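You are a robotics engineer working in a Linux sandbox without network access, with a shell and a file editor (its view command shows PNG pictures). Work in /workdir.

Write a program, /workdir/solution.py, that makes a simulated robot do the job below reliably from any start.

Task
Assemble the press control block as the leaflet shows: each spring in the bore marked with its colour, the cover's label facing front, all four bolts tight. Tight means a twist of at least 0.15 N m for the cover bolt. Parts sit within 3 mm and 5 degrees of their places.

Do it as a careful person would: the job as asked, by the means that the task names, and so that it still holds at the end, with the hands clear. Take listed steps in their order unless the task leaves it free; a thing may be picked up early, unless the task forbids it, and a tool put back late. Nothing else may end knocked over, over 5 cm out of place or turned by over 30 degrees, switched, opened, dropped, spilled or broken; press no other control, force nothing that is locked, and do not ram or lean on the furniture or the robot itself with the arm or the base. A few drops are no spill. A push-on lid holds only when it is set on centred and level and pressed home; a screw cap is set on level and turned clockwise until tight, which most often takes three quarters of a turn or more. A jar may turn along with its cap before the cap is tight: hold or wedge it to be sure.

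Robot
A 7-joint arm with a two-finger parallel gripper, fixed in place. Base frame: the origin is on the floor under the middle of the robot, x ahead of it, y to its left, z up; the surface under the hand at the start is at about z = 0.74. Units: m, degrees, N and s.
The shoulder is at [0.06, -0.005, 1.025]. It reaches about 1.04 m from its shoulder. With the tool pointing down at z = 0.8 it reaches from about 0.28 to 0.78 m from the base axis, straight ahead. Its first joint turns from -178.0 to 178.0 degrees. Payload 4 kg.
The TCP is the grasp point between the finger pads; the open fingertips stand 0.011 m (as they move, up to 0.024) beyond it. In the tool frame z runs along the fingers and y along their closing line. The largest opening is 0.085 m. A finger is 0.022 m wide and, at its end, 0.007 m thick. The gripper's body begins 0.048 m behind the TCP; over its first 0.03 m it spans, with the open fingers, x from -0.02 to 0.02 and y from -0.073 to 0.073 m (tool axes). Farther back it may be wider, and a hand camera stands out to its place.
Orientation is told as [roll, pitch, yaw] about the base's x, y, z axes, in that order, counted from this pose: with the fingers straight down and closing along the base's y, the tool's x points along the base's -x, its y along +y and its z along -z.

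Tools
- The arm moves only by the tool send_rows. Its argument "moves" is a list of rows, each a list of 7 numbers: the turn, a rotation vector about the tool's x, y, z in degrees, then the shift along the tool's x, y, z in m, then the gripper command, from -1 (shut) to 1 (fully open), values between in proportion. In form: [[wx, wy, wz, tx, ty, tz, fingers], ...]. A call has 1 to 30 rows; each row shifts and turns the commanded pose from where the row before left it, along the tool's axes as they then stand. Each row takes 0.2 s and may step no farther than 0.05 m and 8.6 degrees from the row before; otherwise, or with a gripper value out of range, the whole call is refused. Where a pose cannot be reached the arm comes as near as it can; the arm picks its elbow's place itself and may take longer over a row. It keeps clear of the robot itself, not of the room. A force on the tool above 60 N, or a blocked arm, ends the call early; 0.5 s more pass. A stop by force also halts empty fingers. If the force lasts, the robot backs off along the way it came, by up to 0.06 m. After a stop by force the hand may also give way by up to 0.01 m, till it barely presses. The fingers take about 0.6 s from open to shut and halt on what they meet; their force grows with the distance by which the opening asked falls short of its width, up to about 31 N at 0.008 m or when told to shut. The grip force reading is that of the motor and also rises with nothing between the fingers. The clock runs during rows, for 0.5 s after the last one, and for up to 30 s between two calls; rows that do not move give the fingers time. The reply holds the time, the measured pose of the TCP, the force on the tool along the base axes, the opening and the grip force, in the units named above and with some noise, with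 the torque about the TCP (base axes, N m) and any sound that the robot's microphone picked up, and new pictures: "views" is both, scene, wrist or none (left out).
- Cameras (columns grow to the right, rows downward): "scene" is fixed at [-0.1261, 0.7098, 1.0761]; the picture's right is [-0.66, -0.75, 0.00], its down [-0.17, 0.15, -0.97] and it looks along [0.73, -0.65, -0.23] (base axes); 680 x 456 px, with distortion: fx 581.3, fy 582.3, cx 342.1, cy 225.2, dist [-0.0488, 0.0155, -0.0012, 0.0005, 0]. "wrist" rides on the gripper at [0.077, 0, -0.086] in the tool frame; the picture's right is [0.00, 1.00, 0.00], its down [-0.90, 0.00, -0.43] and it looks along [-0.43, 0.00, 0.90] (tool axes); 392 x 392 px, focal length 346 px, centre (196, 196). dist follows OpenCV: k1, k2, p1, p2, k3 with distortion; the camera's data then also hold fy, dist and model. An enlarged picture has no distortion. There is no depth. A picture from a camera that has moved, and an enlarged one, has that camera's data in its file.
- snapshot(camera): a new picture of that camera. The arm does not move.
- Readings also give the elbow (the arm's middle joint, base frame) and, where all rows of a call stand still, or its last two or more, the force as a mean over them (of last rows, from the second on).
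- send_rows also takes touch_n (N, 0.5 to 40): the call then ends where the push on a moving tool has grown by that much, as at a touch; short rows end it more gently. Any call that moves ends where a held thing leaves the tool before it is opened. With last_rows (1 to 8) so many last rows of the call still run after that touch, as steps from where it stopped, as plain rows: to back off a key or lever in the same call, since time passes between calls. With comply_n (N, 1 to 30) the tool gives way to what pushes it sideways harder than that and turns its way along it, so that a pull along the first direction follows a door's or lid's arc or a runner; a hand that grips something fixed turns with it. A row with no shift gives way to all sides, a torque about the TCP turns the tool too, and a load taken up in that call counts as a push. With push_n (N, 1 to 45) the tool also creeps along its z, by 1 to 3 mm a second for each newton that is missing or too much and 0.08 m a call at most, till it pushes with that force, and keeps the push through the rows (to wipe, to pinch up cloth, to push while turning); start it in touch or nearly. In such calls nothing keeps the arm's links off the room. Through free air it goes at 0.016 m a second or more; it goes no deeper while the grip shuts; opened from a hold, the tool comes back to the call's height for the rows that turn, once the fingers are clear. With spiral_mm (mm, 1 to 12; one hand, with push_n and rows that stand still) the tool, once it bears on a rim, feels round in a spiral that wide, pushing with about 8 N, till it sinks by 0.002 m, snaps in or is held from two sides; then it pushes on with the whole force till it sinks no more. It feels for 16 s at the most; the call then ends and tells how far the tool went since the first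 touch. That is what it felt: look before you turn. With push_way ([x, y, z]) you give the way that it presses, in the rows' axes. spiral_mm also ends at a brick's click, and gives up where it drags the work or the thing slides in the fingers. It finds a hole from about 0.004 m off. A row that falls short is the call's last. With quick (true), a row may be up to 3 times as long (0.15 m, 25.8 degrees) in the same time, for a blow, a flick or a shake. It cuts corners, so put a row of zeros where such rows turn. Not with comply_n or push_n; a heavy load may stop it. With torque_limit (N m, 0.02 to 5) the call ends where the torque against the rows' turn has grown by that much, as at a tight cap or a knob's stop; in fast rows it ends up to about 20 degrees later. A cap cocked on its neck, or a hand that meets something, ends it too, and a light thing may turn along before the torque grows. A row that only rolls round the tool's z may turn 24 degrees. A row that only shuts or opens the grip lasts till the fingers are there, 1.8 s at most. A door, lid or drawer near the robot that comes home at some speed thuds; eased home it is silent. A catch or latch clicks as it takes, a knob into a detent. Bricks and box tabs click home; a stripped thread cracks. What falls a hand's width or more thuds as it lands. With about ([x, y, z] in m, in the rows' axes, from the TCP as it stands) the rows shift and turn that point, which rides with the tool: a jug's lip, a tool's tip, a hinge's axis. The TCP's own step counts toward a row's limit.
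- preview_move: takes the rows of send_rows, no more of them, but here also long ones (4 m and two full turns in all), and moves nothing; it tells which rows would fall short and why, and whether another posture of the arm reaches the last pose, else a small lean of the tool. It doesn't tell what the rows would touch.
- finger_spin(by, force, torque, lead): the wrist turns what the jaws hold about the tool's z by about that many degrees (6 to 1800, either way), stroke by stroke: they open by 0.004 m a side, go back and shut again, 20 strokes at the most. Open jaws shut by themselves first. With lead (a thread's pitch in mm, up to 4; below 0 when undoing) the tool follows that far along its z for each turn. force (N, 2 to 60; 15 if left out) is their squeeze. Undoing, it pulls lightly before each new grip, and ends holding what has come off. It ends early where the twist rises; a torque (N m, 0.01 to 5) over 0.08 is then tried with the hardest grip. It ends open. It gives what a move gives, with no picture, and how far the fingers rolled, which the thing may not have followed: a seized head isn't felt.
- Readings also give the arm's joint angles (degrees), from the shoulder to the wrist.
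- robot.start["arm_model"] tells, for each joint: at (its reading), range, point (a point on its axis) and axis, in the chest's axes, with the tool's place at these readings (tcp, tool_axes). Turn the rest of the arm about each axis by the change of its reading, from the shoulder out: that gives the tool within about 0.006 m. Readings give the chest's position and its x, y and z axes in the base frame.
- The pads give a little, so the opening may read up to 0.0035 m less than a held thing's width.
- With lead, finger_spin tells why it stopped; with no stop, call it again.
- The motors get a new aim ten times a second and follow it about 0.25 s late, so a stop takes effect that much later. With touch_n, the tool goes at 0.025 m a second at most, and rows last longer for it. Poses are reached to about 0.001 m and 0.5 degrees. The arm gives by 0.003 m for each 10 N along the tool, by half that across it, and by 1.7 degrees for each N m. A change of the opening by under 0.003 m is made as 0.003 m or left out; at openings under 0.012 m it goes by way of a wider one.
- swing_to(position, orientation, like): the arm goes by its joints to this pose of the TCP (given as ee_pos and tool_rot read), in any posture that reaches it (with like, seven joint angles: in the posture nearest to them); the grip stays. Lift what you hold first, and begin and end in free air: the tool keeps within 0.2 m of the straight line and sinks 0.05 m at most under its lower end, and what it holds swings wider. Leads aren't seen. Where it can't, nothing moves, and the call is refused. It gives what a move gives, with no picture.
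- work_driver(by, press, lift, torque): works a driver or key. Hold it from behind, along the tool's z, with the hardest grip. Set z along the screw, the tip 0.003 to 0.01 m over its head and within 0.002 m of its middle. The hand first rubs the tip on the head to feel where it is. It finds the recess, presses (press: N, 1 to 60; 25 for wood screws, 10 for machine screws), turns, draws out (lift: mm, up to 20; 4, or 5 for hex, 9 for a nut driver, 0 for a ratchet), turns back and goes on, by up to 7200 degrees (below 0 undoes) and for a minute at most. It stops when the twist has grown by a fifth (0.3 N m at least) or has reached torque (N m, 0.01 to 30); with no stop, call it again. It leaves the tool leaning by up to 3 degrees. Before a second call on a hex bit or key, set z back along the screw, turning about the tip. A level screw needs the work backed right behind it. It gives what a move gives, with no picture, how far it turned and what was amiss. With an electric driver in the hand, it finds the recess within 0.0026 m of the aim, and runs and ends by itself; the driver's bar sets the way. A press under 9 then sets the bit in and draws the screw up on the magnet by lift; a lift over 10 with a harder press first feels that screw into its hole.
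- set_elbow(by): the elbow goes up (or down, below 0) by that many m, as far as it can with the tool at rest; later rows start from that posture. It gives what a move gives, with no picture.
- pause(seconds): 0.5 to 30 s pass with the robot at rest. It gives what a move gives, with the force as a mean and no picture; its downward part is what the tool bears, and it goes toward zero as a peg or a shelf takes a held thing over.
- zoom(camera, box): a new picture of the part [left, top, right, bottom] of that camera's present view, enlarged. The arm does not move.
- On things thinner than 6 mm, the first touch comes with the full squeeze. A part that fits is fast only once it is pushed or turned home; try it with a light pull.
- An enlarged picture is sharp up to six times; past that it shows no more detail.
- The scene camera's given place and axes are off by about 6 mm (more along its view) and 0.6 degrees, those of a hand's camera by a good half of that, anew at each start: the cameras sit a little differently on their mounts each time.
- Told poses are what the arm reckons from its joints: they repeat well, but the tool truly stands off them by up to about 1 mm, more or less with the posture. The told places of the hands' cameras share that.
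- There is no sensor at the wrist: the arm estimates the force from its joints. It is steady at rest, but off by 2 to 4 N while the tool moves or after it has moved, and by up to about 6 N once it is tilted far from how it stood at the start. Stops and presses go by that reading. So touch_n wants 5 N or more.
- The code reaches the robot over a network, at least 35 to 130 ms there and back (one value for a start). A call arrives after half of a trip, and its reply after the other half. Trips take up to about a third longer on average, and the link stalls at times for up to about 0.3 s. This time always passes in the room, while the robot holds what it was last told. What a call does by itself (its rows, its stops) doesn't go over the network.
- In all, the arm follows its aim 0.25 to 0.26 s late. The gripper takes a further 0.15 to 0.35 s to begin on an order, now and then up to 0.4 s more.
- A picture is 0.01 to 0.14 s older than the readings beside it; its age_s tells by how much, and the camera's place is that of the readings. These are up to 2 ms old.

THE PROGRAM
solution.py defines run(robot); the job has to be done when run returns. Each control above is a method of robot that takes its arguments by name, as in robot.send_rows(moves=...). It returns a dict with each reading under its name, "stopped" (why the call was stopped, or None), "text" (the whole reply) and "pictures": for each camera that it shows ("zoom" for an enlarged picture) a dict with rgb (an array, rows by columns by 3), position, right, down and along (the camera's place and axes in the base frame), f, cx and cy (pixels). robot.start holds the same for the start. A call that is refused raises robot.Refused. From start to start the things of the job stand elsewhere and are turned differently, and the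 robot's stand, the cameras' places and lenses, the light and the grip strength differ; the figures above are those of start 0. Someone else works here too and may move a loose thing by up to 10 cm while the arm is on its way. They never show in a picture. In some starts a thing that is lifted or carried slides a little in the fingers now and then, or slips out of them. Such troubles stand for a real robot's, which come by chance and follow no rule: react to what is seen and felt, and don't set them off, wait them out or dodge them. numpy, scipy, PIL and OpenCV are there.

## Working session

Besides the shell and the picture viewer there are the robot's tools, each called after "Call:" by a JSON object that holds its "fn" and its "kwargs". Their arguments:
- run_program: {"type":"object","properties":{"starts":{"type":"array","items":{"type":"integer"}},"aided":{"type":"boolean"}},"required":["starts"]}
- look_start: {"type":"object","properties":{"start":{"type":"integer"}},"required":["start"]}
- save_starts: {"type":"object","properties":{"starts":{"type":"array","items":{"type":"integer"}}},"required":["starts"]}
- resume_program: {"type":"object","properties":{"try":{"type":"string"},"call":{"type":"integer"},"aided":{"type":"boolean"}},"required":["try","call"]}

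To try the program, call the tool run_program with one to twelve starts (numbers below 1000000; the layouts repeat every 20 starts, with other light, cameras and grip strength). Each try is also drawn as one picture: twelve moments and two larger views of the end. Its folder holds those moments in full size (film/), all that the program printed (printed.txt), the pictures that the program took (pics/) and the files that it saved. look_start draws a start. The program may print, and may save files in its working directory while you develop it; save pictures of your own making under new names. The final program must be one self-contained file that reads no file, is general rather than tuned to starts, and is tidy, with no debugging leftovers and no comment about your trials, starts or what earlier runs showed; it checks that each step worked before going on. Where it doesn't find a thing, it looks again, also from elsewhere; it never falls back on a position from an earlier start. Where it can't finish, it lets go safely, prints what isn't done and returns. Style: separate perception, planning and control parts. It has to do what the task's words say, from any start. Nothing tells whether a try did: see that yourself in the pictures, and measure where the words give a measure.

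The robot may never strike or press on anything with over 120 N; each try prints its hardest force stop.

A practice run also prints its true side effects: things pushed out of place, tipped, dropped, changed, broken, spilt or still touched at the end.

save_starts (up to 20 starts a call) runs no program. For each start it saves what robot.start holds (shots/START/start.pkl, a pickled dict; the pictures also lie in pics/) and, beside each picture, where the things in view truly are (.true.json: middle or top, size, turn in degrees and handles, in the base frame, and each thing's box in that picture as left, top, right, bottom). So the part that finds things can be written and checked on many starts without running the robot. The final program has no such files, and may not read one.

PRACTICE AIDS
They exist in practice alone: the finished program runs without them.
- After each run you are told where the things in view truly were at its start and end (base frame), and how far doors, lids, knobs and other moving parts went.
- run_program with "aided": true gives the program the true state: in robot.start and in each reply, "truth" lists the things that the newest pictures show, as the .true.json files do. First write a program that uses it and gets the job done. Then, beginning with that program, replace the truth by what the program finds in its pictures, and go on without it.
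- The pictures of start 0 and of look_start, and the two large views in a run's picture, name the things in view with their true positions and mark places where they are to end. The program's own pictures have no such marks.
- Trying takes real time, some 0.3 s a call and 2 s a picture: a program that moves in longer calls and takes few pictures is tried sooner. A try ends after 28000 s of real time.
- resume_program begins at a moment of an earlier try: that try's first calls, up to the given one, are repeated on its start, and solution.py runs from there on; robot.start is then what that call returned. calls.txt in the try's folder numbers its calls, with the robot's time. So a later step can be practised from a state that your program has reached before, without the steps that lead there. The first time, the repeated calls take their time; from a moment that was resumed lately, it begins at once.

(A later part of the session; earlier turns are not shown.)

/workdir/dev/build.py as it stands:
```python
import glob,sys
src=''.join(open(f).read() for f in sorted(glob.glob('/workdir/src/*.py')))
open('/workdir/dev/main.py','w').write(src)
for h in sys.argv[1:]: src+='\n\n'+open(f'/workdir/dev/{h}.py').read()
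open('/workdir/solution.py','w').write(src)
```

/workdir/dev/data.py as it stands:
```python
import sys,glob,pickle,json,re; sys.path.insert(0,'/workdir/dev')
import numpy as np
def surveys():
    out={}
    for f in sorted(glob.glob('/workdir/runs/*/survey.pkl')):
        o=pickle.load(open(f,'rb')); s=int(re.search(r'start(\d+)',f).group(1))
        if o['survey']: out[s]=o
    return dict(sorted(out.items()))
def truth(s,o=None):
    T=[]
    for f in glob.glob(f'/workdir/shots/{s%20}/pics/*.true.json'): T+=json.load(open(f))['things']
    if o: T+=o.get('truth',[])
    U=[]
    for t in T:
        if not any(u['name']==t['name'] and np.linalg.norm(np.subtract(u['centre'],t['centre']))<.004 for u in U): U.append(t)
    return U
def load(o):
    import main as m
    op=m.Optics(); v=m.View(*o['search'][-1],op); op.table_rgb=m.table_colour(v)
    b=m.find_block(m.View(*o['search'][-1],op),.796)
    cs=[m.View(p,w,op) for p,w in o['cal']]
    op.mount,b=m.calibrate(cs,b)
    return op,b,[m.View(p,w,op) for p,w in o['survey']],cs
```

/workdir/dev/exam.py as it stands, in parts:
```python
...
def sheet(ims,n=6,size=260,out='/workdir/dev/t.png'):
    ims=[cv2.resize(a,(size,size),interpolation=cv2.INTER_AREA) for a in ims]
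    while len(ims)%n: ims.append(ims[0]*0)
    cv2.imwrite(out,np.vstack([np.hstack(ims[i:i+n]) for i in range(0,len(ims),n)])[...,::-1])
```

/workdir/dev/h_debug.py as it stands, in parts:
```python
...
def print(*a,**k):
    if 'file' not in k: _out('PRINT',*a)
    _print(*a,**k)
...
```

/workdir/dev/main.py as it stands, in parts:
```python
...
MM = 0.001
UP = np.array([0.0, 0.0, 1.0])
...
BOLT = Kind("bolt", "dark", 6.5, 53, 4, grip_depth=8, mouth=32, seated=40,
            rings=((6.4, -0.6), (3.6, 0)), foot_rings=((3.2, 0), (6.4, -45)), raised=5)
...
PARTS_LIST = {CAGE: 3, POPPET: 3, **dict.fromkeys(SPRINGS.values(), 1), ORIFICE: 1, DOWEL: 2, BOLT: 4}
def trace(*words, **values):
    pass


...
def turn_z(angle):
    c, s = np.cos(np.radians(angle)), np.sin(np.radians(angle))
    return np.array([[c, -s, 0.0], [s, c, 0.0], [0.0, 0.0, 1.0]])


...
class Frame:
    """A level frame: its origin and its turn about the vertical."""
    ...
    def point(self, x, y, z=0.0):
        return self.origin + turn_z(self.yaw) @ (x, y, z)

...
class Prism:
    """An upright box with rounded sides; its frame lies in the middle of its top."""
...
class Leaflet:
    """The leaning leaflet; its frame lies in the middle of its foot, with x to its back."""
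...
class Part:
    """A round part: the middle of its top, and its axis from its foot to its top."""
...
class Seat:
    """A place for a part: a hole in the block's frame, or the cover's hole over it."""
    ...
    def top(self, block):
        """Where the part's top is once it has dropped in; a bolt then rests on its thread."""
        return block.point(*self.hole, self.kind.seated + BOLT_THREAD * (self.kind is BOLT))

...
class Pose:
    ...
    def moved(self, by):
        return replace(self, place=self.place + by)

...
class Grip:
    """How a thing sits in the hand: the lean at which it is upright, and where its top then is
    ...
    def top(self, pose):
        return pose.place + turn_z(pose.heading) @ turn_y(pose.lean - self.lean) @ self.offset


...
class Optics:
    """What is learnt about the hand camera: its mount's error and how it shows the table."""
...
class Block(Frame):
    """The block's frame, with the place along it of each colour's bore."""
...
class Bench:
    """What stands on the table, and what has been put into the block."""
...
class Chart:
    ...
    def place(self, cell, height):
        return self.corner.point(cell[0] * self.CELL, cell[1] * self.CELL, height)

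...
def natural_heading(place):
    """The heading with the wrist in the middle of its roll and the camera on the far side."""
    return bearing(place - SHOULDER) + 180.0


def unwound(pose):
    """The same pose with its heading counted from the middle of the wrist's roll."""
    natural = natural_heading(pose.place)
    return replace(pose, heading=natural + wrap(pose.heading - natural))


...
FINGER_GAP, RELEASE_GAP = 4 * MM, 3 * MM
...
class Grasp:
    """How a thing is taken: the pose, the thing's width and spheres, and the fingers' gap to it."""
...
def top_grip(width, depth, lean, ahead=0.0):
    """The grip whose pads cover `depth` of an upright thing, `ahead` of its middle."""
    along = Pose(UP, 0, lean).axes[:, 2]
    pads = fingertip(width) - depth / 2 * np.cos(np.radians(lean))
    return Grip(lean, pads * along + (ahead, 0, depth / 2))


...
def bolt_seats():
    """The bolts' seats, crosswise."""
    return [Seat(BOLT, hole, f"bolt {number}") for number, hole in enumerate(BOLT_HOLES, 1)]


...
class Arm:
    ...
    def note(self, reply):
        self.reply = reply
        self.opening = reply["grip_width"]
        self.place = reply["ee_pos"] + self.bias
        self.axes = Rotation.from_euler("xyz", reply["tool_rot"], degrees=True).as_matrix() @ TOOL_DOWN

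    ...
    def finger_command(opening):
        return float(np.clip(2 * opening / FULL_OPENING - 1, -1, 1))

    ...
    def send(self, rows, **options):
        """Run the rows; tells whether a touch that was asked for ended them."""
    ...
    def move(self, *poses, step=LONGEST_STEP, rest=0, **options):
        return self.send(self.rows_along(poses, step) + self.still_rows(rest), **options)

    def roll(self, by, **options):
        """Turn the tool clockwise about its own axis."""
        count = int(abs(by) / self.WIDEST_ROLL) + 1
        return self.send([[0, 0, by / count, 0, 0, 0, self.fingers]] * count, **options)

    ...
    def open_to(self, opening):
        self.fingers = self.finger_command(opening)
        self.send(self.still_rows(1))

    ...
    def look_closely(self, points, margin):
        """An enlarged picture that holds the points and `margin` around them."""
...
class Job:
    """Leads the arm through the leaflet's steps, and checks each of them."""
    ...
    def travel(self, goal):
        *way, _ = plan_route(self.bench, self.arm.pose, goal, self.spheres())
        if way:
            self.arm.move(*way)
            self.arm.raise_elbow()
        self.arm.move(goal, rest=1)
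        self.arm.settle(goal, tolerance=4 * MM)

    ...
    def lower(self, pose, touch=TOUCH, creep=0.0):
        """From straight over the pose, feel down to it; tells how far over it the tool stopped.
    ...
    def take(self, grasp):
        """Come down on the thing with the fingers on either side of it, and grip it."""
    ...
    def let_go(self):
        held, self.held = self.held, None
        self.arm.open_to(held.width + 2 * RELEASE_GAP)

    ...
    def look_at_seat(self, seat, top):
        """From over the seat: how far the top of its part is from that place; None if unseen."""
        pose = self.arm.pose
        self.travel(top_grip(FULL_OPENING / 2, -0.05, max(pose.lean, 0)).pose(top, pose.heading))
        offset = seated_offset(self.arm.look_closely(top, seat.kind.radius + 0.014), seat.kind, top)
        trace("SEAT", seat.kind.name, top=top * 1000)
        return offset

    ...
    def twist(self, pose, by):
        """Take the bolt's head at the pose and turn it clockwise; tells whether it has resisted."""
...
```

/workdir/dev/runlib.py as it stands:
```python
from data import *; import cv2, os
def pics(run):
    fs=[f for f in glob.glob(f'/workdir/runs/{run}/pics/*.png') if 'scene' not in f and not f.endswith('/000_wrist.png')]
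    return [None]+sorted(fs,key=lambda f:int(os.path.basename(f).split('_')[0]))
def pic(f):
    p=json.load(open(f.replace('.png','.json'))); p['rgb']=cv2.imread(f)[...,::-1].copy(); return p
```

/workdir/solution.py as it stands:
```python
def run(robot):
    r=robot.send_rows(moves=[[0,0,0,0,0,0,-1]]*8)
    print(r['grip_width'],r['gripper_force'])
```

Call:
{"fn": "run_program", "kwargs": {"starts": [20,29,32,34,0,1,2,3,4,5,9,14], "aided": true}}

```text
start 20: the program ran to its end; ended at 3 s after 1 calls; force stops 0; side effects: none; picture: runs/030_start20/film.png
truly, at the start (base frame, m): valve cage middle [0.666, 0.271, 0.767], turned -66.0 degrees; hollow poppet middle [0.434, 0.325, 0.767], turned -10.0 degrees; green poppet spring middle [0.605, 0.335, 0.766], turned -90.0 degrees; valve cage middle [0.682, 0.334, 0.767], turned 115.0 degrees; hollow poppet middle [0.68, 0.412, 0.767], turned -100.0 degrees; red poppet spring middle [0.605, 0.427, 0.766], turned -90.0 degrees; valve cage middle [0.359, 0.377, 0.767], turned 57.0 degrees; hollow poppet middle [0.453, 0.199, 0.767], turned -92.0 degrees; blue poppet spring middle [0.605, 0.381, 0.766], turned -90.0 degrees; dowel pin middle [0.717, 0.024, 0.755], turned -172.0 degrees; dowel pin middle [0.711, -0.098, 0.755], turned -154.0 degrees; brass orifice middle [0.513, 0.109, 0.752], turned 154.0 degrees; blue control cover middle [0.492, -0.079, 0.756], turned 47.0 degrees; cover bolt middle [0.625, -0.16, 0.771], turned -90.0 degrees; cover bolt middle [0.625, -0.202, 0.771], turned -90.0 degrees; cover bolt middle [0.625, -0.244, 0.771], turned -90.0 degrees
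truly, at the end (base frame, m): valve cage middle [0.666, 0.271, 0.767], turned -66.0 degrees; hollow poppet middle [0.434, 0.325, 0.767], turned -10.0 degrees; green poppet spring middle [0.605, 0.335, 0.766], turned -90.0 degrees; valve cage middle [0.682, 0.334, 0.767], turned 115.0 degrees; hollow poppet middle [0.68, 0.412, 0.767], turned -100.0 degrees; red poppet spring middle [0.605, 0.427, 0.766], turned -90.0 degrees; valve cage middle [0.359, 0.377, 0.767], turned 57.0 degrees; hollow poppet middle [0.453, 0.199, 0.767], turned -92.0 degrees; blue poppet spring middle [0.605, 0.381, 0.766], turned -90.0 degrees; dowel pin middle [0.717, 0.024, 0.755], turned -172.0 degrees; dowel pin middle [0.711, -0.098, 0.755], turned -154.0 degrees; brass orifice middle [0.513, 0.109, 0.752], turned 154.0 degrees; blue control cover middle [0.492, -0.079, 0.756], turned 47.0 degrees; cover bolt middle [0.625, -0.16, 0.771], turned -90.0 degrees; cover bolt middle [0.625, -0.202, 0.771], turned -90.0 degrees; cover bolt middle [0.625, -0.244, 0.771], turned -90.0 degrees
0.0 15.2

start 29: the program ran to its end; ended at 3 s after 1 calls; force stops 0; side effects: none; picture: runs/030_start29/film.png
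truly, at the start (base frame, m): valve cage middle [0.511, 0.368, 0.767], turned -15.0 degrees; hollow poppet middle [0.859, 0.316, 0.767], turned 68.0 degrees; green poppet spring middle [0.66, 0.148, 0.759], turned 67.0 degrees; valve cage middle [0.51, 0.0, 0.767], turned -27.0 degrees; hollow poppet middle [0.624, 0.182, 0.767], turned 76.0 degrees; red poppet spring middle [0.655, 0.277, 0.766], turned -90.0 degrees; valve cage middle [0.756, 0.13, 0.767], turned 7.0 degrees; hollow poppet middle [0.391, 0.138, 0.767], turned -83.0 degrees; blue poppet spring middle [0.655, 0.231, 0.766], turned -90.0 degrees; dowel pin middle [0.766, -0.46, 0.755], turned -121.0 degrees; brass orifice middle [0.764, 0.016, 0.752], turned -36.0 degrees; blue control cover middle [0.467, -0.134, 0.756], turned -123.0 degrees; cover bolt middle [0.675, -0.31, 0.771], turned -90.0 degrees; cover bolt middle [0.675, -0.352, 0.771], turned -90.0 degrees; cover bolt middle [0.675, -0.394, 0.771], turned -90.0 degrees; cover bolt middle [0.675, -0.436, 0.771], turned -90.0 degrees
truly, at the end (base frame, m): valve cage middle [0.511, 0.368, 0.767], turned -15.0 degrees; hollow poppet middle [0.859, 0.316, 0.767], turned 68.0 degrees; green poppet spring middle [0.66, 0.148, 0.759], turned 67.0 degrees; valve cage middle [0.51, 0.0, 0.767], turned -27.0 degrees; hollow poppet middle [0.624, 0.182, 0.767], turned 76.0 degrees; red poppet spring middle [0.655, 0.277, 0.766], turned -90.0 degrees; valve cage middle [0.756, 0.13, 0.767], turned 7.0 degrees; hollow poppet middle [0.391, 0.138, 0.767], turned -83.0 degrees; blue poppet spring middle [0.655, 0.231, 0.766], turned -90.0 degrees; dowel pin middle [0.727, -0.046, 0.755], turned 55.0 degrees; dowel pin middle [0.766, -0.46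, 0.755], turned -121.0 degrees; brass orifice middle [0.764, 0.016, 0.752], turned -36.0 degrees; blue control cover middle [0.467, -0.134, 0.756], turned -123.0 degrees; cover bolt middle [0.675, -0.31, 0.771], turned -90.0 degrees; cover bolt middle [0.675, -0.352, 0.771], turned -90.0 degrees; cover bolt middle [0.675, -0.394, 0.771], turned -90.0 degrees
0.0 16.6

start 32: the program ran to its end; ended at 3 s after 1 calls; force stops 0; side effects: none; picture: runs/030_start32/film.png
truly, at the start (base frame, m): valve cage middle [0.739, 0.388, 0.767], turned -3.0 degrees; hollow poppet middle [0.542, 0.254, 0.767], turned -85.0 degrees; green poppet spring middle [0.605, 0.235, 0.766], turned -90.0 degrees; valve cage middle [0.681, 0.079, 0.767], turned 129.0 degrees; hollow poppet middle [0.539, 0.176, 0.767], turned -176.0 degrees; red poppet spring middle [0.605, 0.327, 0.766], turned -90.0 degrees; valve cage middle [0.743, 0.447, 0.767], turned -110.0 degrees; hollow poppet middle [0.495, 0.198, 0.767], turned 152.0 degrees; blue poppet spring middle [0.605, 0.281, 0.766], turned -90.0 degrees; dowel pin middle [0.498, 0.035, 0.755], turned 150.0 degrees; dowel pin middle [0.594, -0.35, 0.755], turned 38.0 degrees; brass orifice middle [0.709, -0.064, 0.752], turned -85.0 degrees; blue control cover middle [0.482, -0.172, 0.756], turned -62.0 degrees; cover bolt middle [0.625, -0.26, 0.771], turned -90.0 degrees; cover bolt middle [0.625, -0.302, 0.771], turned -90.0 degrees; cover bolt middle [0.625, -0.344, 0.771], turned -90.0 degrees
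truly, at the end (base frame, m): valve cage middle [0.739, 0.388, 0.767], turned -3.0 degrees; hollow poppet middle [0.542, 0.254, 0.767], turned -85.0 degrees; green poppet spring middle [0.605, 0.235, 0.766], turned -90.0 degrees; valve cage middle [0.681, 0.079, 0.767], turned 129.0 degrees; hollow poppet middle [0.539, 0.176, 0.767], turned -176.0 degrees; red poppet spring middle [0.605, 0.327, 0.766], turned -90.0 degrees; valve cage middle [0.743, 0.447, 0.767], turned -110.0 degrees; hollow poppet middle [0.495, 0.198, 0.767], turned 152.0 degrees; blue poppet spring middle [0.605, 0.281, 0.766], turned -90.0 degrees; dowel pin middle [0.498, 0.035, 0.755], turned 150.0 degrees; dowel pin middle [0.594, -0.35, 0.755], turned 38.0 degrees; brass orifice middle [0.709, -0.064, 0.752], turned -85.0 degrees; blue control cover middle [0.482, -0.172, 0.756], turned -62.0 degrees; cover bolt middle [0.625, -0.26, 0.771], turned -90.0 degrees; cover bolt middle [0.625, -0.302, 0.771], turned -90.0 degrees; cover bolt middle [0.625, -0.344, 0.771], turned -90.0 degrees
0.0 29.8

start 34: the program ran to its end; ended at 3 s after 1 calls; force stops 0; side effects: none; picture: runs/030_start34/film.png
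truly, at the start (base frame, m): valve cage middle [0.688, 0.15, 0.767], turned -140.0 degrees; hollow poppet middle [0.745, 0.555, 0.767], turned 119.0 degrees; green poppet spring middle [0.605, 0.335, 0.766], turned -90.0 degrees; valve cage middle [0.545, 0.541, 0.767], turned 156.0 degrees; hollow poppet middle [0.669, 0.427, 0.767], turned -101.0 degrees; red poppet spring middle [0.605, 0.427, 0.766], turned -90.0 degrees; valve cage middle [0.68, 0.26, 0.767], turned -45.0 degrees; hollow poppet middle [0.398, 0.411, 0.767], turned -83.0 degrees; blue poppet spring middle [0.605, 0.381, 0.766], turned -90.0 degrees; dowel pin middle [0.679, -0.059, 0.755], turned -163.0 degrees; dowel pin middle [0.492, 0.08, 0.755], turned -35.0 degrees; brass orifice middle [0.44, 0.091, 0.752], turned 110.0 degrees; blue control cover middle [0.558, -0.064, 0.756], turned -98.0 degrees; cover bolt middle [0.625, -0.16, 0.771], turned -90.0 degrees; cover bolt middle [0.625, -0.202, 0.771], turned -90.0 degrees; cover bolt middle [0.625, -0.244, 0.771], turned -90.0 degrees
truly, at the end (base frame, m): valve cage middle [0.688, 0.15, 0.767], turned -140.0 degrees; hollow poppet middle [0.745, 0.555, 0.767], turned 119.0 degrees; green poppet spring middle [0.605, 0.335, 0.766], turned -90.0 degrees; valve cage middle [0.545, 0.541, 0.767], turned 156.0 degrees; hollow poppet middle [0.669, 0.427, 0.767], turned -101.0 degrees; red poppet spring middle [0.605, 0.427, 0.766], turned -90.0 degrees; valve cage middle [0.68, 0.26, 0.767], turned -45.0 degrees; hollow poppet middle [0.398, 0.411, 0.767], turned -83.0 degrees; blue poppet spring middle [0.605, 0.381, 0.766], turned -90.0 degrees; dowel pin middle [0.679, -0.059, 0.755], turned -163.0 degrees; dowel pin middle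 [0.492, 0.08, 0.755], turned -35.0 degrees; brass orifice middle [0.44, 0.091, 0.752], turned 110.0 degrees; blue control cover middle [0.558, -0.064, 0.756], turned -98.0 degrees; cover bolt middle [0.625, -0.16, 0.771], turned -90.0 degrees; cover bolt middle [0.625, -0.202, 0.771], turned -90.0 degrees; cover bolt middle [0.625, -0.244, 0.771], turned -90.0 degrees
0.0 29.8

start 0: the program ran to its end; ended at 3 s after 1 calls; force stops 0; side effects: none; picture: runs/030_start0/film.png
truly, at the start (base frame, m): valve cage middle [0.666, 0.271, 0.767], turned -66.0 degrees; hollow poppet middle [0.434, 0.325, 0.767], turned -10.0 degrees; green poppet spring middle [0.605, 0.335, 0.766], turned -90.0 degrees; valve cage middle [0.682, 0.334, 0.767], turned 115.0 degrees; hollow poppet middle [0.68, 0.412, 0.767], turned -100.0 degrees; red poppet spring middle [0.605, 0.427, 0.766], turned -90.0 degrees; valve cage middle [0.359, 0.377, 0.767], turned 57.0 degrees; hollow poppet middle [0.453, 0.199, 0.767], turned -92.0 degrees; blue poppet spring middle [0.605, 0.381, 0.766], turned -90.0 degrees; dowel pin middle [0.717, 0.024, 0.755], turned -172.0 degrees; dowel pin middle [0.711, -0.098, 0.755], turned -154.0 degrees; brass orifice middle [0.513, 0.109, 0.752], turned 154.0 degrees; blue control cover middle [0.492, -0.079, 0.756], turned 47.0 degrees; cover bolt middle [0.625, -0.16, 0.771], turned -90.0 degrees; cover bolt middle [0.625, -0.202, 0.771], turned -90.0 degrees; cover bolt middle [0.625, -0.244, 0.771], turned -90.0 degrees
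truly, at the end (base frame, m): valve cage middle [0.666, 0.271, 0.767], turned -66.0 degrees; hollow poppet middle [0.434, 0.325, 0.767], turned -10.0 degrees; green poppet spring middle [0.605, 0.335, 0.766], turned -90.0 degrees; valve cage middle [0.682, 0.334, 0.767], turned 115.0 degrees; hollow poppet middle [0.68, 0.412, 0.767], turned -100.0 degrees; red poppet spring middle [0.605, 0.427, 0.766], turned -90.0 degrees; valve cage middle [0.359, 0.377, 0.767], turned 57.0 degrees; hollow poppet middle [0.453, 0.199, 0.767], turned -92.0 degrees; blue poppet spring middle [0.605, 0.381, 0.766], turned -90.0 degrees; dowel pin middle [0.717, 0.024, 0.755], turned -172.0 degrees; dowel pin middle [0.711, -0.098, 0.755], turned -154.0 degrees; brass orifice middle [0.513, 0.109, 0.752], turned 154.0 degrees; blue control cover middle [0.492, -0.079, 0.756], turned 47.0 degrees; cover bolt middle [0.625, -0.16, 0.771], turned -90.0 degrees; cover bolt middle [0.625, -0.202, 0.771], turned -90.0 degrees; cover bolt middle [0.625, -0.244, 0.771], turned -90.0 degrees
0.0 24.9

start 1: the program ran to its end; ended at 3 s after 1 calls; force stops 0; side effects: none; picture: runs/030_start1/film.png
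truly, at the start (base frame, m): valve cage middle [0.397, 0.27, 0.767], turned 119.0 degrees; hollow poppet middle [0.44, 0.363, 0.767], turned 18.0 degrees; green poppet spring middle [0.659, 0.174, 0.759], turned -38.0 degrees; valve cage middle [0.469, 0.131, 0.767], turned 98.0 degrees; hollow poppet middle [0.493, 0.377, 0.767], turned -101.0 degrees; red poppet spring middle [0.605, 0.327, 0.766], turned -90.0 degrees; valve cage middle [0.537, 0.235, 0.767], turned -142.0 degrees; hollow poppet middle [0.84, 0.381, 0.767], turned -127.0 degrees; blue poppet spring middle [0.605, 0.281, 0.766], turned -90.0 degrees; dowel pin middle [0.458, -0.204, 0.755], turned 56.0 degrees; dowel pin middle [0.585, -0.078, 0.755], turned -1.0 degrees; brass orifice middle [0.558, -0.424, 0.752], turned 96.0 degrees; blue control cover middle [0.553, -0.216, 0.756], turned -82.0 degrees; cover bolt middle [0.625, -0.26, 0.771], turned -90.0 degrees; cover bolt middle [0.625, -0.302, 0.771], turned -90.0 degrees; cover bolt middle [0.625, -0.344, 0.771], turned -90.0 degrees
truly, at the end (base frame, m): valve cage middle [0.397, 0.27, 0.767], turned 119.0 degrees; hollow poppet middle [0.44, 0.363, 0.767], turned 18.0 degrees; valve cage middle [0.469, 0.131, 0.767], turned 98.0 degrees; hollow poppet middle [0.493, 0.377, 0.767], turned -101.0 degrees; red poppet spring middle [0.605, 0.327, 0.766], turned -90.0 degrees; valve cage middle [0.537, 0.235, 0.767], turned -142.0 degrees; hollow poppet middle [0.84, 0.381, 0.767], turned -127.0 degrees; blue poppet spring middle [0.605, 0.281, 0.766], turned -90.0 degrees; dowel pin middle [0.458, -0.204, 0.755], turned 56.0 degrees; dowel pin middle [0.585, -0.078, 0.755], turned -1.0 degrees; brass orifice middle [0.558,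 -0.424, 0.752], turned 96.0 degrees; blue control cover middle [0.553, -0.216, 0.756], turned -82.0 degrees; cover bolt middle [0.625, -0.26, 0.771], turned -90.0 degrees; cover bolt middle [0.625, -0.302, 0.771], turned -90.0 degrees; cover bolt middle [0.625, -0.344, 0.771], turned -90.0 degrees; cover bolt middle [0.625, -0.386, 0.771], turned -90.0 degrees
0.0 25.0

start 2: the program ran to its end; ended at 3 s after 1 calls; force stops 0; side effects: none; picture: runs/030_start2/film.png
truly, at the start (base frame, m): valve cage middle [0.662, 0.38, 0.767], turned -160.0 degrees; hollow poppet middle [0.612, 0.465, 0.767], turned 168.0 degrees; green poppet spring middle [0.504, 0.05, 0.759], turned -29.0 degrees; valve cage middle [0.692, 0.162, 0.767], turned 121.0 degrees; hollow poppet middle [0.502, 0.215, 0.767], turned -71.0 degrees; red poppet spring middle [0.605, 0.227, 0.766], turned -90.0 degrees; valve cage middle [0.452, 0.123, 0.767], turned 153.0 degrees; hollow poppet middle [0.486, -0.058, 0.767], turned 174.0 degrees; blue poppet spring middle [0.605, 0.181, 0.766], turned -90.0 degrees; dowel pin middle [0.692, -0.344, 0.755], turned -160.0 degrees; dowel pin middle [0.708, -0.425, 0.755], turned -169.0 degrees; brass orifice middle [0.467, -0.138, 0.752], turned 141.0 degrees; blue control cover middle [0.457, -0.315, 0.756], turned -125.0 degrees; cover bolt middle [0.625, -0.36, 0.771], turned -90.0 degrees; cover bolt middle [0.625, -0.402, 0.771], turned -90.0 degrees; cover bolt middle [0.625, -0.444, 0.771], turned -90.0 degrees
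truly, at the end (base frame, m): valve cage middle [0.662, 0.38, 0.767], turned -160.0 degrees; hollow poppet middle [0.612, 0.465, 0.767], turned 168.0 degrees; green poppet spring middle [0.504, 0.05, 0.759], turned -29.0 degrees; valve cage middle [0.692, 0.162, 0.767], turned 121.0 degrees; hollow poppet middle [0.502, 0.215, 0.767], turned -71.0 degrees; red poppet spring middle [0.605, 0.227, 0.766], turned -90.0 degrees; valve cage middle [0.452, 0.123, 0.767], turned 153.0 degrees; hollow poppet middle [0.486, -0.058, 0.767], turned 174.0 degrees; blue poppet spring middle [0.605, 0.181, 0.766], turned -90.0 degrees; dowel pin middle [0.692, -0.344, 0.755], turned -160.0 degrees; dowel pin middle [0.708, -0.425, 0.755], turned -169.0 degrees; brass orifice middle [0.467, -0.138, 0.752], turned 141.0 degrees; blue control cover middle [0.457, -0.315, 0.756], turned -125.0 degrees; cover bolt middle [0.625, -0.36, 0.771], turned -90.0 degrees; cover bolt middle [0.625, -0.402, 0.771], turned -90.0 degrees; cover bolt middle [0.625, -0.444, 0.771], turned -90.0 degrees
0.0 26.3

start 3: the program ran to its end; ended at 3 s after 1 calls; force stops 0; side effects: none; picture: runs/030_start3/film.png
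truly, at the start (base frame, m): valve cage middle [0.402, 0.187, 0.767], turned -72.0 degrees; hollow poppet middle [0.733, 0.233, 0.767], turned -101.0 degrees; green poppet spring middle [0.605, 0.235, 0.766], turned -90.0 degrees; valve cage middle [0.769, 0.317, 0.767], turned 27.0 degrees; hollow poppet middle [0.786, 0.233, 0.767], turned -49.0 degrees; red poppet spring middle [0.605, 0.327, 0.766], turned -90.0 degrees; valve cage middle [0.686, 0.146, 0.767], turned 9.0 degrees; hollow poppet middle [0.494, 0.232, 0.767], turned 70.0 degrees; blue poppet spring middle [0.605, 0.281, 0.766], turned -90.0 degrees; dowel pin middle [0.504, 0.041, 0.755], turned 61.0 degrees; dowel pin middle [0.653, -0.074, 0.755], turned -93.0 degrees; brass orifice middle [0.679, -0.065, 0.752], turned 62.0 degrees; blue control cover middle [0.438, -0.072, 0.756], turned -81.0 degrees; cover bolt middle [0.625, -0.26, 0.771], turned -90.0 degrees; cover bolt middle [0.625, -0.302, 0.771], turned -90.0 degrees; cover bolt middle [0.625, -0.344, 0.771], turned -90.0 degrees
truly, at the end (base frame, m): valve cage middle [0.402, 0.187, 0.767], turned -72.0 degrees; hollow poppet middle [0.733, 0.233, 0.767], turned -101.0 degrees; green poppet spring middle [0.605, 0.235, 0.766], turned -90.0 degrees; valve cage middle [0.769, 0.317, 0.767], turned 27.0 degrees; hollow poppet middle [0.786, 0.233, 0.767], turned -49.0 degrees; red poppet spring middle [0.605, 0.327, 0.766], turned -90.0 degrees; valve cage middle [0.686, 0.146, 0.767], turned 9.0 degrees; hollow poppet middle [0.494, 0.232, 0.767], turned 70.0 degrees; blue poppet spring middle [0.605, 0.281, 0.766], turned -90.0 degrees; dowel pin middle [0.504, 0.041, 0.755], turned 61.0 degrees; dowel pin middle [0.653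, -0.074, 0.755], turned -93.0 degrees; brass orifice middle [0.679, -0.065, 0.752], turned 62.0 degrees; blue control cover middle [0.438, -0.072, 0.756], turned -81.0 degrees; cover bolt middle [0.625, -0.26, 0.771], turned -90.0 degrees; cover bolt middle [0.625, -0.302, 0.771], turned -90.0 degrees; cover bolt middle [0.625, -0.344, 0.771], turned -90.0 degrees
0.0 17.4

start 4: the program ran to its end; ended at 3 s after 1 calls; force stops 0; side effects: none; picture: runs/030_start4/film.png
truly, at the start (base frame, m): valve cage middle [0.577, 0.399, 0.767], turned 100.0 degrees; hollow poppet middle [0.718, 0.224, 0.767], turned 0.0 degrees; green poppet spring middle [0.655, 0.285, 0.766], turned -90.0 degrees; valve cage middle [0.763, 0.166, 0.767], turned -109.0 degrees; hollow poppet middle [0.434, 0.207, 0.767], turned 50.0 degrees; red poppet spring middle [0.655, 0.377, 0.766], turned -90.0 degrees; valve cage middle [0.805, 0.391, 0.767], turned -85.0 degrees; hollow poppet middle [0.746, 0.112, 0.767], turned -20.0 degrees; blue poppet spring middle [0.655, 0.331, 0.766], turned -90.0 degrees; dowel pin middle [0.485, -0.132, 0.755], turned 161.0 degrees; dowel pin middle [0.77, -0.204, 0.755], turned -71.0 degrees; blue control cover middle [0.602, -0.117, 0.756], turned -103.0 degrees; cover bolt middle [0.675, -0.21, 0.771], turned -90.0 degrees; cover bolt middle [0.675, -0.252, 0.771], turned -90.0 degrees; cover bolt middle [0.675, -0.294, 0.771], turned -90.0 degrees; cover bolt middle [0.675, -0.336, 0.771], turned -90.0 degrees
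truly, at the end (base frame, m): valve cage middle [0.577, 0.399, 0.767], turned 100.0 degrees; hollow poppet middle [0.718, 0.224, 0.767], turned 0.0 degrees; green poppet spring middle [0.655, 0.285, 0.766], turned -90.0 degrees; valve cage middle [0.763, 0.166, 0.767], turned -109.0 degrees; hollow poppet middle [0.434, 0.207, 0.767], turned 50.0 degrees; red poppet spring middle [0.655, 0.377, 0.766], turned -90.0 degrees; valve cage middle [0.805, 0.391, 0.767], turned -85.0 degrees; hollow poppet middle [0.746, 0.112, 0.767], turned -20.0 degrees; blue poppet spring middle [0.655, 0.331, 0.766], turned -90.0 degrees; dowel pin middle [0.485, -0.132, 0.755], turned 161.0 degrees; dowel pin middle [0.77, -0.204, 0.755], turned -71.0 degrees; blue control cover middle [0.602, -0.117, 0.756], turned -103.0 degrees; cover bolt middle [0.675, -0.21, 0.771], turned -90.0 degrees; cover bolt middle [0.675, -0.252, 0.771], turned -90.0 degrees; cover bolt middle [0.675, -0.294, 0.771], turned -90.0 degrees; cover bolt middle [0.675, -0.336, 0.771], turned -90.0 degrees
0.0 33.2

start 5: the program ran to its end; ended at 3 s after 1 calls; force stops 0; side effects: none; picture: runs/030_start5/film.png
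truly, at the start (base frame, m): valve cage middle [0.687, 0.406, 0.767], turned -149.0 degrees; hollow poppet middle [0.544, 0.595, 0.767], turned -139.0 degrees; green poppet spring middle [0.538, 0.254, 0.759], turned -110.0 degrees; valve cage middle [0.512, 0.523, 0.767], turned -61.0 degrees; hollow poppet middle [0.443, 0.126, 0.767], turned 120.0 degrees; red poppet spring middle [0.605, 0.377, 0.766], turned -90.0 degrees; valve cage middle [0.674, 0.284, 0.767], turned -93.0 degrees; hollow poppet middle [0.768, 0.463, 0.767], turned -158.0 degrees; blue poppet spring middle [0.605, 0.331, 0.766], turned -90.0 degrees; dowel pin middle [0.65, 0.002, 0.755], turned -107.0 degrees; dowel pin middle [0.613, -0.05, 0.755], turned -60.0 degrees; brass orifice middle [0.638, -0.377, 0.752], turned 131.0 degrees; blue control cover middle [0.438, -0.046, 0.756], turned -123.0 degrees; cover bolt middle [0.625, -0.21, 0.771], turned -90.0 degrees; cover bolt middle [0.625, -0.252, 0.771], turned -90.0 degrees; cover bolt middle [0.625, -0.294, 0.771], turned -90.0 degrees
truly, at the end (base frame, m): valve cage middle [0.687, 0.406, 0.767], turned -149.0 degrees; hollow poppet middle [0.544, 0.595, 0.767], turned -139.0 degrees; green poppet spring middle [0.538, 0.254, 0.759], turned -110.0 degrees; valve cage middle [0.512, 0.523, 0.767], turned -61.0 degrees; hollow poppet middle [0.443, 0.126, 0.767], turned 120.0 degrees; red poppet spring middle [0.605, 0.377, 0.766], turned -90.0 degrees; valve cage middle [0.674, 0.284, 0.767], turned -93.0 degrees; hollow poppet middle [0.768, 0.463, 0.767], turned -158.0 degrees; blue poppet spring middle [0.605, 0.331, 0.766], turned -90.0 degrees; dowel pin middle [0.65, 0.002, 0.755], turned -107.0 degrees; dowel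 pin middle [0.613, -0.05, 0.755], turned -60.0 degrees; brass orifice middle [0.638, -0.377, 0.752], turned 131.0 degrees; blue control cover middle [0.438, -0.046, 0.756], turned -123.0 degrees; cover bolt middle [0.625, -0.21, 0.771], turned -90.0 degrees; cover bolt middle [0.625, -0.252, 0.771], turned -90.0 degrees; cover bolt middle [0.625, -0.294, 0.771], turned -90.0 degrees
0.0 16.2

start 9: the program ran to its end; ended at 3 s after 1 calls; force stops 0; side effects: none; picture: runs/030_start9/film.png
truly, at the start (base frame, m): valve cage middle [0.511, 0.368, 0.767], turned -15.0 degrees; hollow poppet middle [0.859, 0.316, 0.767], turned 68.0 degrees; green poppet spring middle [0.66, 0.148, 0.759], turned 67.0 degrees; valve cage middle [0.51, 0.0, 0.767], turned -27.0 degrees; hollow poppet middle [0.624, 0.182, 0.767], turned 76.0 degrees; red poppet spring middle [0.655, 0.277, 0.766], turned -90.0 degrees; valve cage middle [0.756, 0.13, 0.767], turned 7.0 degrees; hollow poppet middle [0.391, 0.138, 0.767], turned -83.0 degrees; blue poppet spring middle [0.655, 0.231, 0.766], turned -90.0 degrees; dowel pin middle [0.727, -0.046, 0.755], turned 55.0 degrees; dowel pin middle [0.766, -0.46, 0.755], turned -121.0 degrees; brass orifice middle [0.764, 0.016, 0.752], turned -36.0 degrees; blue control cover middle [0.467, -0.134, 0.756], turned -123.0 degrees; cover bolt middle [0.675, -0.31, 0.771], turned -90.0 degrees; cover bolt middle [0.675, -0.352, 0.771], turned -90.0 degrees; cover bolt middle [0.675, -0.394, 0.771], turned -90.0 degrees
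truly, at the end (base frame, m): valve cage middle [0.511, 0.368, 0.767], turned -15.0 degrees; hollow poppet middle [0.859, 0.316, 0.767], turned 68.0 degrees; green poppet spring middle [0.66, 0.148, 0.759], turned 67.0 degrees; valve cage middle [0.51, 0.0, 0.767], turned -27.0 degrees; hollow poppet middle [0.624, 0.182, 0.767], turned 76.0 degrees; red poppet spring middle [0.655, 0.277, 0.766], turned -90.0 degrees; valve cage middle [0.756, 0.13, 0.767], turned 7.0 degrees; hollow poppet middle [0.391, 0.138, 0.767], turned -83.0 degrees; blue poppet spring middle [0.655, 0.231, 0.766], turned -90.0 degrees; dowel pin middle [0.727, -0.046, 0.755], turned 55.0 degrees; dowel pin middle [0.766, -0.46, 0.755], turned -121.0 degrees; brass orifice middle [0.764, 0.016, 0.752], turned -36.0 degrees; blue control cover middle [0.467, -0.134, 0.756], turned -123.0 degrees; cover bolt middle [0.675, -0.31, 0.771], turned -90.0 degrees; cover bolt middle [0.675, -0.352, 0.771], turned -90.0 degrees; cover bolt middle [0.675, -0.394, 0.771], turned -90.0 degrees
0.0 35.3

start 14: the program ran to its end; ended at 3 s after 1 calls; force stops 0; side effects: none; picture: runs/030_start14/film.png
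truly, at the start (base frame, m): valve cage middle [0.689, 0.15, 0.767], turned -140.0 degrees; hollow poppet middle [0.745, 0.555, 0.767], turned 119.0 degrees; green poppet spring middle [0.605, 0.335, 0.766], turned -90.0 degrees; valve cage middle [0.545, 0.541, 0.767], turned 156.0 degrees; hollow poppet middle [0.67, 0.427, 0.767], turned -101.0 degrees; red poppet spring middle [0.605, 0.427, 0.766], turned -90.0 degrees; valve cage middle [0.68, 0.26, 0.767], turned -45.0 degrees; hollow poppet middle [0.398, 0.411, 0.767], turned -83.0 degrees; blue poppet spring middle [0.605, 0.381, 0.766], turned -90.0 degrees; dowel pin middle [0.679, -0.059, 0.755], turned -163.0 degrees; dowel pin middle [0.492, 0.08, 0.755], turned -35.0 degrees; brass orifice middle [0.44, 0.091, 0.752], turned 110.0 degrees; blue control cover middle [0.558, -0.064, 0.756], turned -98.0 degrees; cover bolt middle [0.625, -0.16, 0.771], turned -90.0 degrees; cover bolt middle [0.625, -0.202, 0.771], turned -90.0 degrees; cover bolt middle [0.625, -0.244, 0.771], turned -90.0 degrees
truly, at the end (base frame, m): valve cage middle [0.689, 0.15, 0.767], turned -140.0 degrees; hollow poppet middle [0.745, 0.555, 0.767], turned 119.0 degrees; green poppet spring middle [0.605, 0.335, 0.766], turned -90.0 degrees; valve cage middle [0.545, 0.541, 0.767], turned 156.0 degrees; hollow poppet middle [0.67, 0.427, 0.767], turned -101.0 degrees; red poppet spring middle [0.605, 0.427, 0.766], turned -90.0 degrees; valve cage middle [0.68, 0.26, 0.767], turned -45.0 degrees; hollow poppet middle [0.398, 0.411, 0.767], turned -83.0 degrees; blue poppet spring middle [0.605, 0.381, 0.766], turned -90.0 degrees; dowel pin middle [0.679, -0.059, 0.755], turned -163.0 degrees; dowel pin middle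 [0.492, 0.08, 0.755], turned -35.0 degrees; brass orifice middle [0.44, 0.091, 0.752], turned 110.0 degrees; blue control cover middle [0.558, -0.064, 0.756], turned -98.0 degrees; cover bolt middle [0.625, -0.16, 0.771], turned -90.0 degrees; cover bolt middle [0.625, -0.202, 0.771], turned -90.0 degrees; cover bolt middle [0.625, -0.244, 0.771], turned -90.0 degrees
0.0 28.1
```

```bash
cd /workdir/dev; python3 - <<'E'
from runlib import *; from exam import sheet
P=pics('015_start0'); print([p and p[-16:] for p in P])
sheet([pic(f)['rgb'] for f in P[1:9]],n=4,size=392)
d=json.load(open('/workdir/shots/0/pics/000_scene.true.json'))
print([t for v in d.values() if isinstance(v,list) for t in v if 'key' in str(t)])
E
```

```text
[None, 'ics/290_zoom.png', 'ics/294_zoom.png', 'ics/297_zoom.png', 'ics/300_zoom.png', 'ics/305_zoom.png', 'ics/309_zoom.png', 'ics/313_zoom.png', 'ics/318_zoom.png', 'ics/322_zoom.png']
[]
```

View /workdir/dev/t.png

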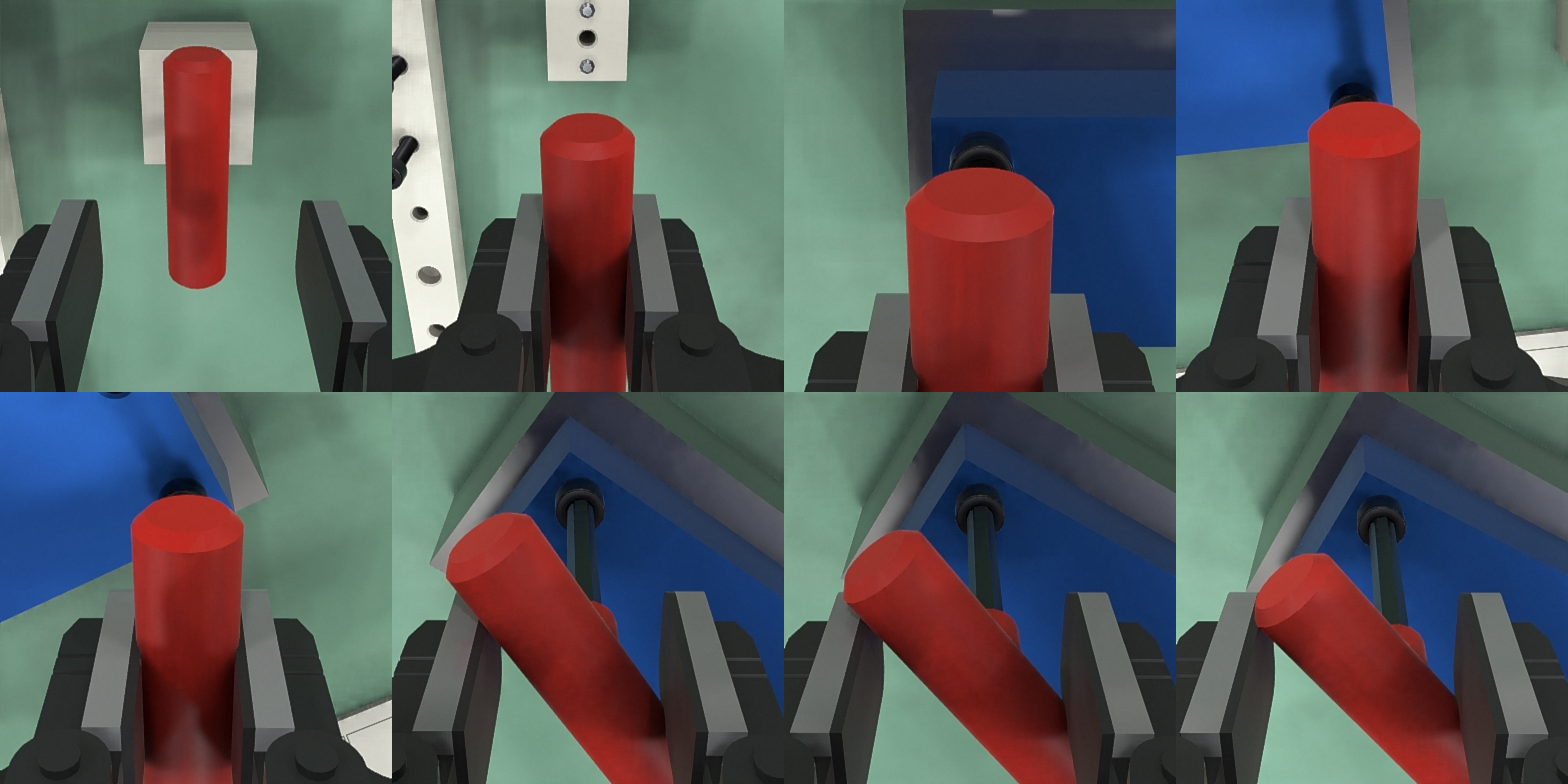

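```bash
cd /workdir
cat > dev/embed.py <<'E'
"""python3 embed.py RUN STEPNAME -> dev/h_state.py with STATE literal"""
import sys,pickle,base64,zlib
e=[s for s in pickle.load(open(f'/workdir/runs/{sys.argv[1]}/states.pkl','rb')) if s['name']==sys.argv[2]][0]
print(e['t'])
s=base64.b64encode(zlib.compress(pickle.dumps(e))).decode()
open('/workdir/dev/h_state.py','w').write(f'''
import base64 as _b64, zlib as _z
STATE=_pk.loads(_z.decompress(_b64.b64decode("{s}")))
KINDS={{k.name:k for k in PARTS_LIST}}
def bench_of(d):
    P=lambda s:Prism(Frame(s[0],s[1]),s[2],s[3])
    return Bench(Block(*d['block']),d['leaflet'] and Leaflet(Frame(*d['leaflet'])),d['cover'] and Frame(*d['cover']),[P(s) for s in d['racks']],[P(s) for s in d['key']],[Part(KINDS[n],t,a) for n,t,a in d['parts']],d['free'],[Seat(KINDS[n],h,'') for n,h in d['filled']],d['covered'])
def resumed(robot):
    job=Job(robot); job.arm.optics=Optics(*STATE['optics']); job.bench=bench_of(STATE['bench']); job.arm.bias=STATE['bias']; job.arm.note(job.arm.reply)
    return job
''')
E
python3 dev/embed.py 027_start29 "tightening bolt 1"
cat > dev/h_key.py <<'E'
def _run(robot):
    job=resumed(robot); arm=job.arm; bench=job.bench; b=bench.block
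    W=2*(BOLT.radius+FINGER_GAP); arm.open_to(W)
    seat=bolt_seats()[0]; head=b.point(*seat.hole,BOLT.seated)
    def truth(name,near):
        T=[t for t in _S['truth'] if name in t['name']]
        t=min(T,key=lambda t:np.linalg.norm(t['centre']-near)) if T else {}
        return t.get('centre'),t.get('yaw'),t.get('tilt')
    def pic(tag,pts,m=.012):
        arm.look_closely(pts,m); trace('PIC',tag,'bolt',truth('bolt',head),'key',truth('key',head),at=arm.place*1000,h=arm.pose.heading)
    home=top_grip(.013,.006,0).pose(head,natural_heading(head))
    job.twist(replace(home,heading=home.heading+150),300)
    arm.roll(arm.pose.heading-home.heading); arm.move(home.moved(UP*.03))
    off=job.look_at_seat(seat,head); head[:2]+=off[:2]; trace('head',truth('bolt',head),head=head*1000)
    K=bench.key[0].frame; trace('key',o=K.origin*1000,yaw=K.yaw,half=np.array(bench.key[0].half)*1000,block=b.origin*1000)
    centre=np.array([.585,-.41,.816])+b.origin-(.63,0,.796)
    grip=Grip(0,np.array([0,0,-.003])); L=.070
    arm.fingers=arm.finger_command(.076)
    pose=unwound(grip.pose(centre,180))
    job.travel(pose.moved(UP*.05)); pic('pre',centre,.045)
    job.take(Grasp(pose,.064,np.array([[*(centre-UP*z),.004] for z in (0,.03,.066)]),grip=grip,play=2*MM))
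    pic('held',[centre,centre-UP*L],.035)
    arm.move(pose.moved(UP*.045),step=.01,rest=1); pic('out',[centre+UP*.045,centre-UP*.025],.035)
    def over(p,h,z): return grip.pose(p+UP*(L+z),h)
    def peck(off,h):
        p=head+turn_z(h)@(*off,0)*MM
        arm.move(over(p,h,.008),rest=1)
        short=job.lower(over(p,h,-.007),touch=6,creep=.02)
        z0=arm.place[2]; t0=_S['t']
        hit=arm.send([[0,0,3,0,0,0,-1]]*28,push_n=7,torque_limit=.3)
        trace('peck',off,hit,short=short/MM,sank=(z0-arm.place[2])/MM,turned=h-arm.pose.heading,f=arm.reply['ft_force'],w=arm.opening/MM,dt=_S['t']-t0)
        pic('pecked',[grip.top(arm.pose),head],.035)
        return (grip.top(arm.pose)[2]-L)<head[2]-.003
    def out():
        arm.roll(-4); f0=arm.reply['ft_force']
        hit=arm.move(arm.pose.moved(UP*.012),step=2*MM,touch_n=10)
        trace('out',hit,f0=f0,f=arm.reply['ft_force'],tip=(grip.top(arm.pose)[2]-L-head[2])/MM)
        return not hit
    h=natural_heading(head)+40
    job.travel(over(head,h,.02)); pic('hover',[grip.top(arm.pose),head],.035)
    for off in [(0,0),(1,0),(-1,0),(0,1),(0,-1)]:
        if peck(off,h): break
        arm.move(arm.pose.moved(UP*.008))
    else: return
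    for cycle in range(3):
        for _ in range(3): arm.send([[0,0,-7,0,0,0,-1]]*4)
        pic('undone',[grip.top(arm.pose),head],.035)
        row=[]
        for k in range(28):
            arm.send([[0,0,3,0,0,0,-1]]); row.append((round(arm.pose.heading,1),arm.reply['wrist_torque'][2]))
        trace('curve',row); pic('done',[grip.top(arm.pose),head],.035)
    arm.send([[0,0,-7,0,0,0,-1]]*4); arm.send([[0,0,3,0,0,0,-1]]*3)
    if not out(): return
    for off in [(.8,0),(0,.8),(-1.5,0),(0,-1.5),(1.5,0)]:
        job.travel(over(head,h,.02)); pic('hover',[grip.top(arm.pose),head],.035)
        if peck(off,h):
            arm.send([[0,0,-7,0,0,0,-1]]*5); arm.send([[0,0,3,0,0,0,-1]]*3)
            if not out(): return
        else: arm.move(arm.pose.moved(UP*.008))
    job.travel(pose.moved(UP*.045)); pic('back',[centre+UP*.045,centre-UP*.042],.035)
    short=job.lower(pose.moved(UP*MM),creep=.022); trace('stand',short=short/MM)
    if short<.01:
        job.let_go(); arm.move(pose.moved(UP*.05)); pic('end',centre,.045)
E
python3 dev/build.py h_debug h_state h_key; python3 -c "import solution"
```

```text
554.0
```

Call:
{"fn": "resume_program", "kwargs": {"try": "027_start29", "call": 437, "aided": true}}

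```text
start 29: the program ran to its end; ended at 872 s after 213 calls; force stops 0; side effects: none; picture: runs/031_start29/film.png
truly, at the start (base frame, m): valve cage middle [0.511, 0.368, 0.767], turned -15.0 degrees; hollow poppet middle [0.859, 0.316, 0.767], turned 68.0 degrees; green poppet spring middle [0.66, 0.148, 0.759], turned 67.0 degrees; valve cage middle [0.51, 0.0, 0.767], turned -27.0 degrees; hollow poppet middle [0.624, 0.182, 0.767], turned 76.0 degrees; red poppet spring middle [0.655, 0.277, 0.766], turned -90.0 degrees; valve cage middle [0.756, 0.13, 0.767], turned 7.0 degrees; hollow poppet middle [0.391, 0.138, 0.767], turned -83.0 degrees; blue poppet spring middle [0.655, 0.231, 0.766], turned -90.0 degrees; dowel pin middle [0.766, -0.46, 0.755], turned -121.0 degrees; brass orifice middle [0.764, 0.016, 0.752], turned -36.0 degrees; blue control cover middle [0.467, -0.134, 0.756], turned -123.0 degrees; cover bolt middle [0.675, -0.31, 0.771], turned -90.0 degrees; cover bolt middle [0.675, -0.352, 0.771], turned -90.0 degrees; cover bolt middle [0.675, -0.394, 0.771], turned -90.0 degrees; cover bolt middle [0.675, -0.436, 0.771], turned -90.0 degrees
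truly, at the end (base frame, m): blue control cover middle [0.63, 0.001, 0.812], turned -90.0 degrees; cover bolt middle [0.648, 0.082, 0.809], turned 79.0 degrees; cover bolt middle [0.612, 0.082, 0.814], turned 31.0 degrees; cover bolt middle [0.612, -0.082, 0.814], turned -115.0 degrees; cover bolt middle [0.648, -0.082, 0.814], turned -142.0 degrees; red hex key middle [0.585, -0.41, 0.785], turned -89.0 degrees; steel press block middle [0.63, 0.0, 0.768], turned -90.0 degrees
sim 872 real 629 pics 25
```

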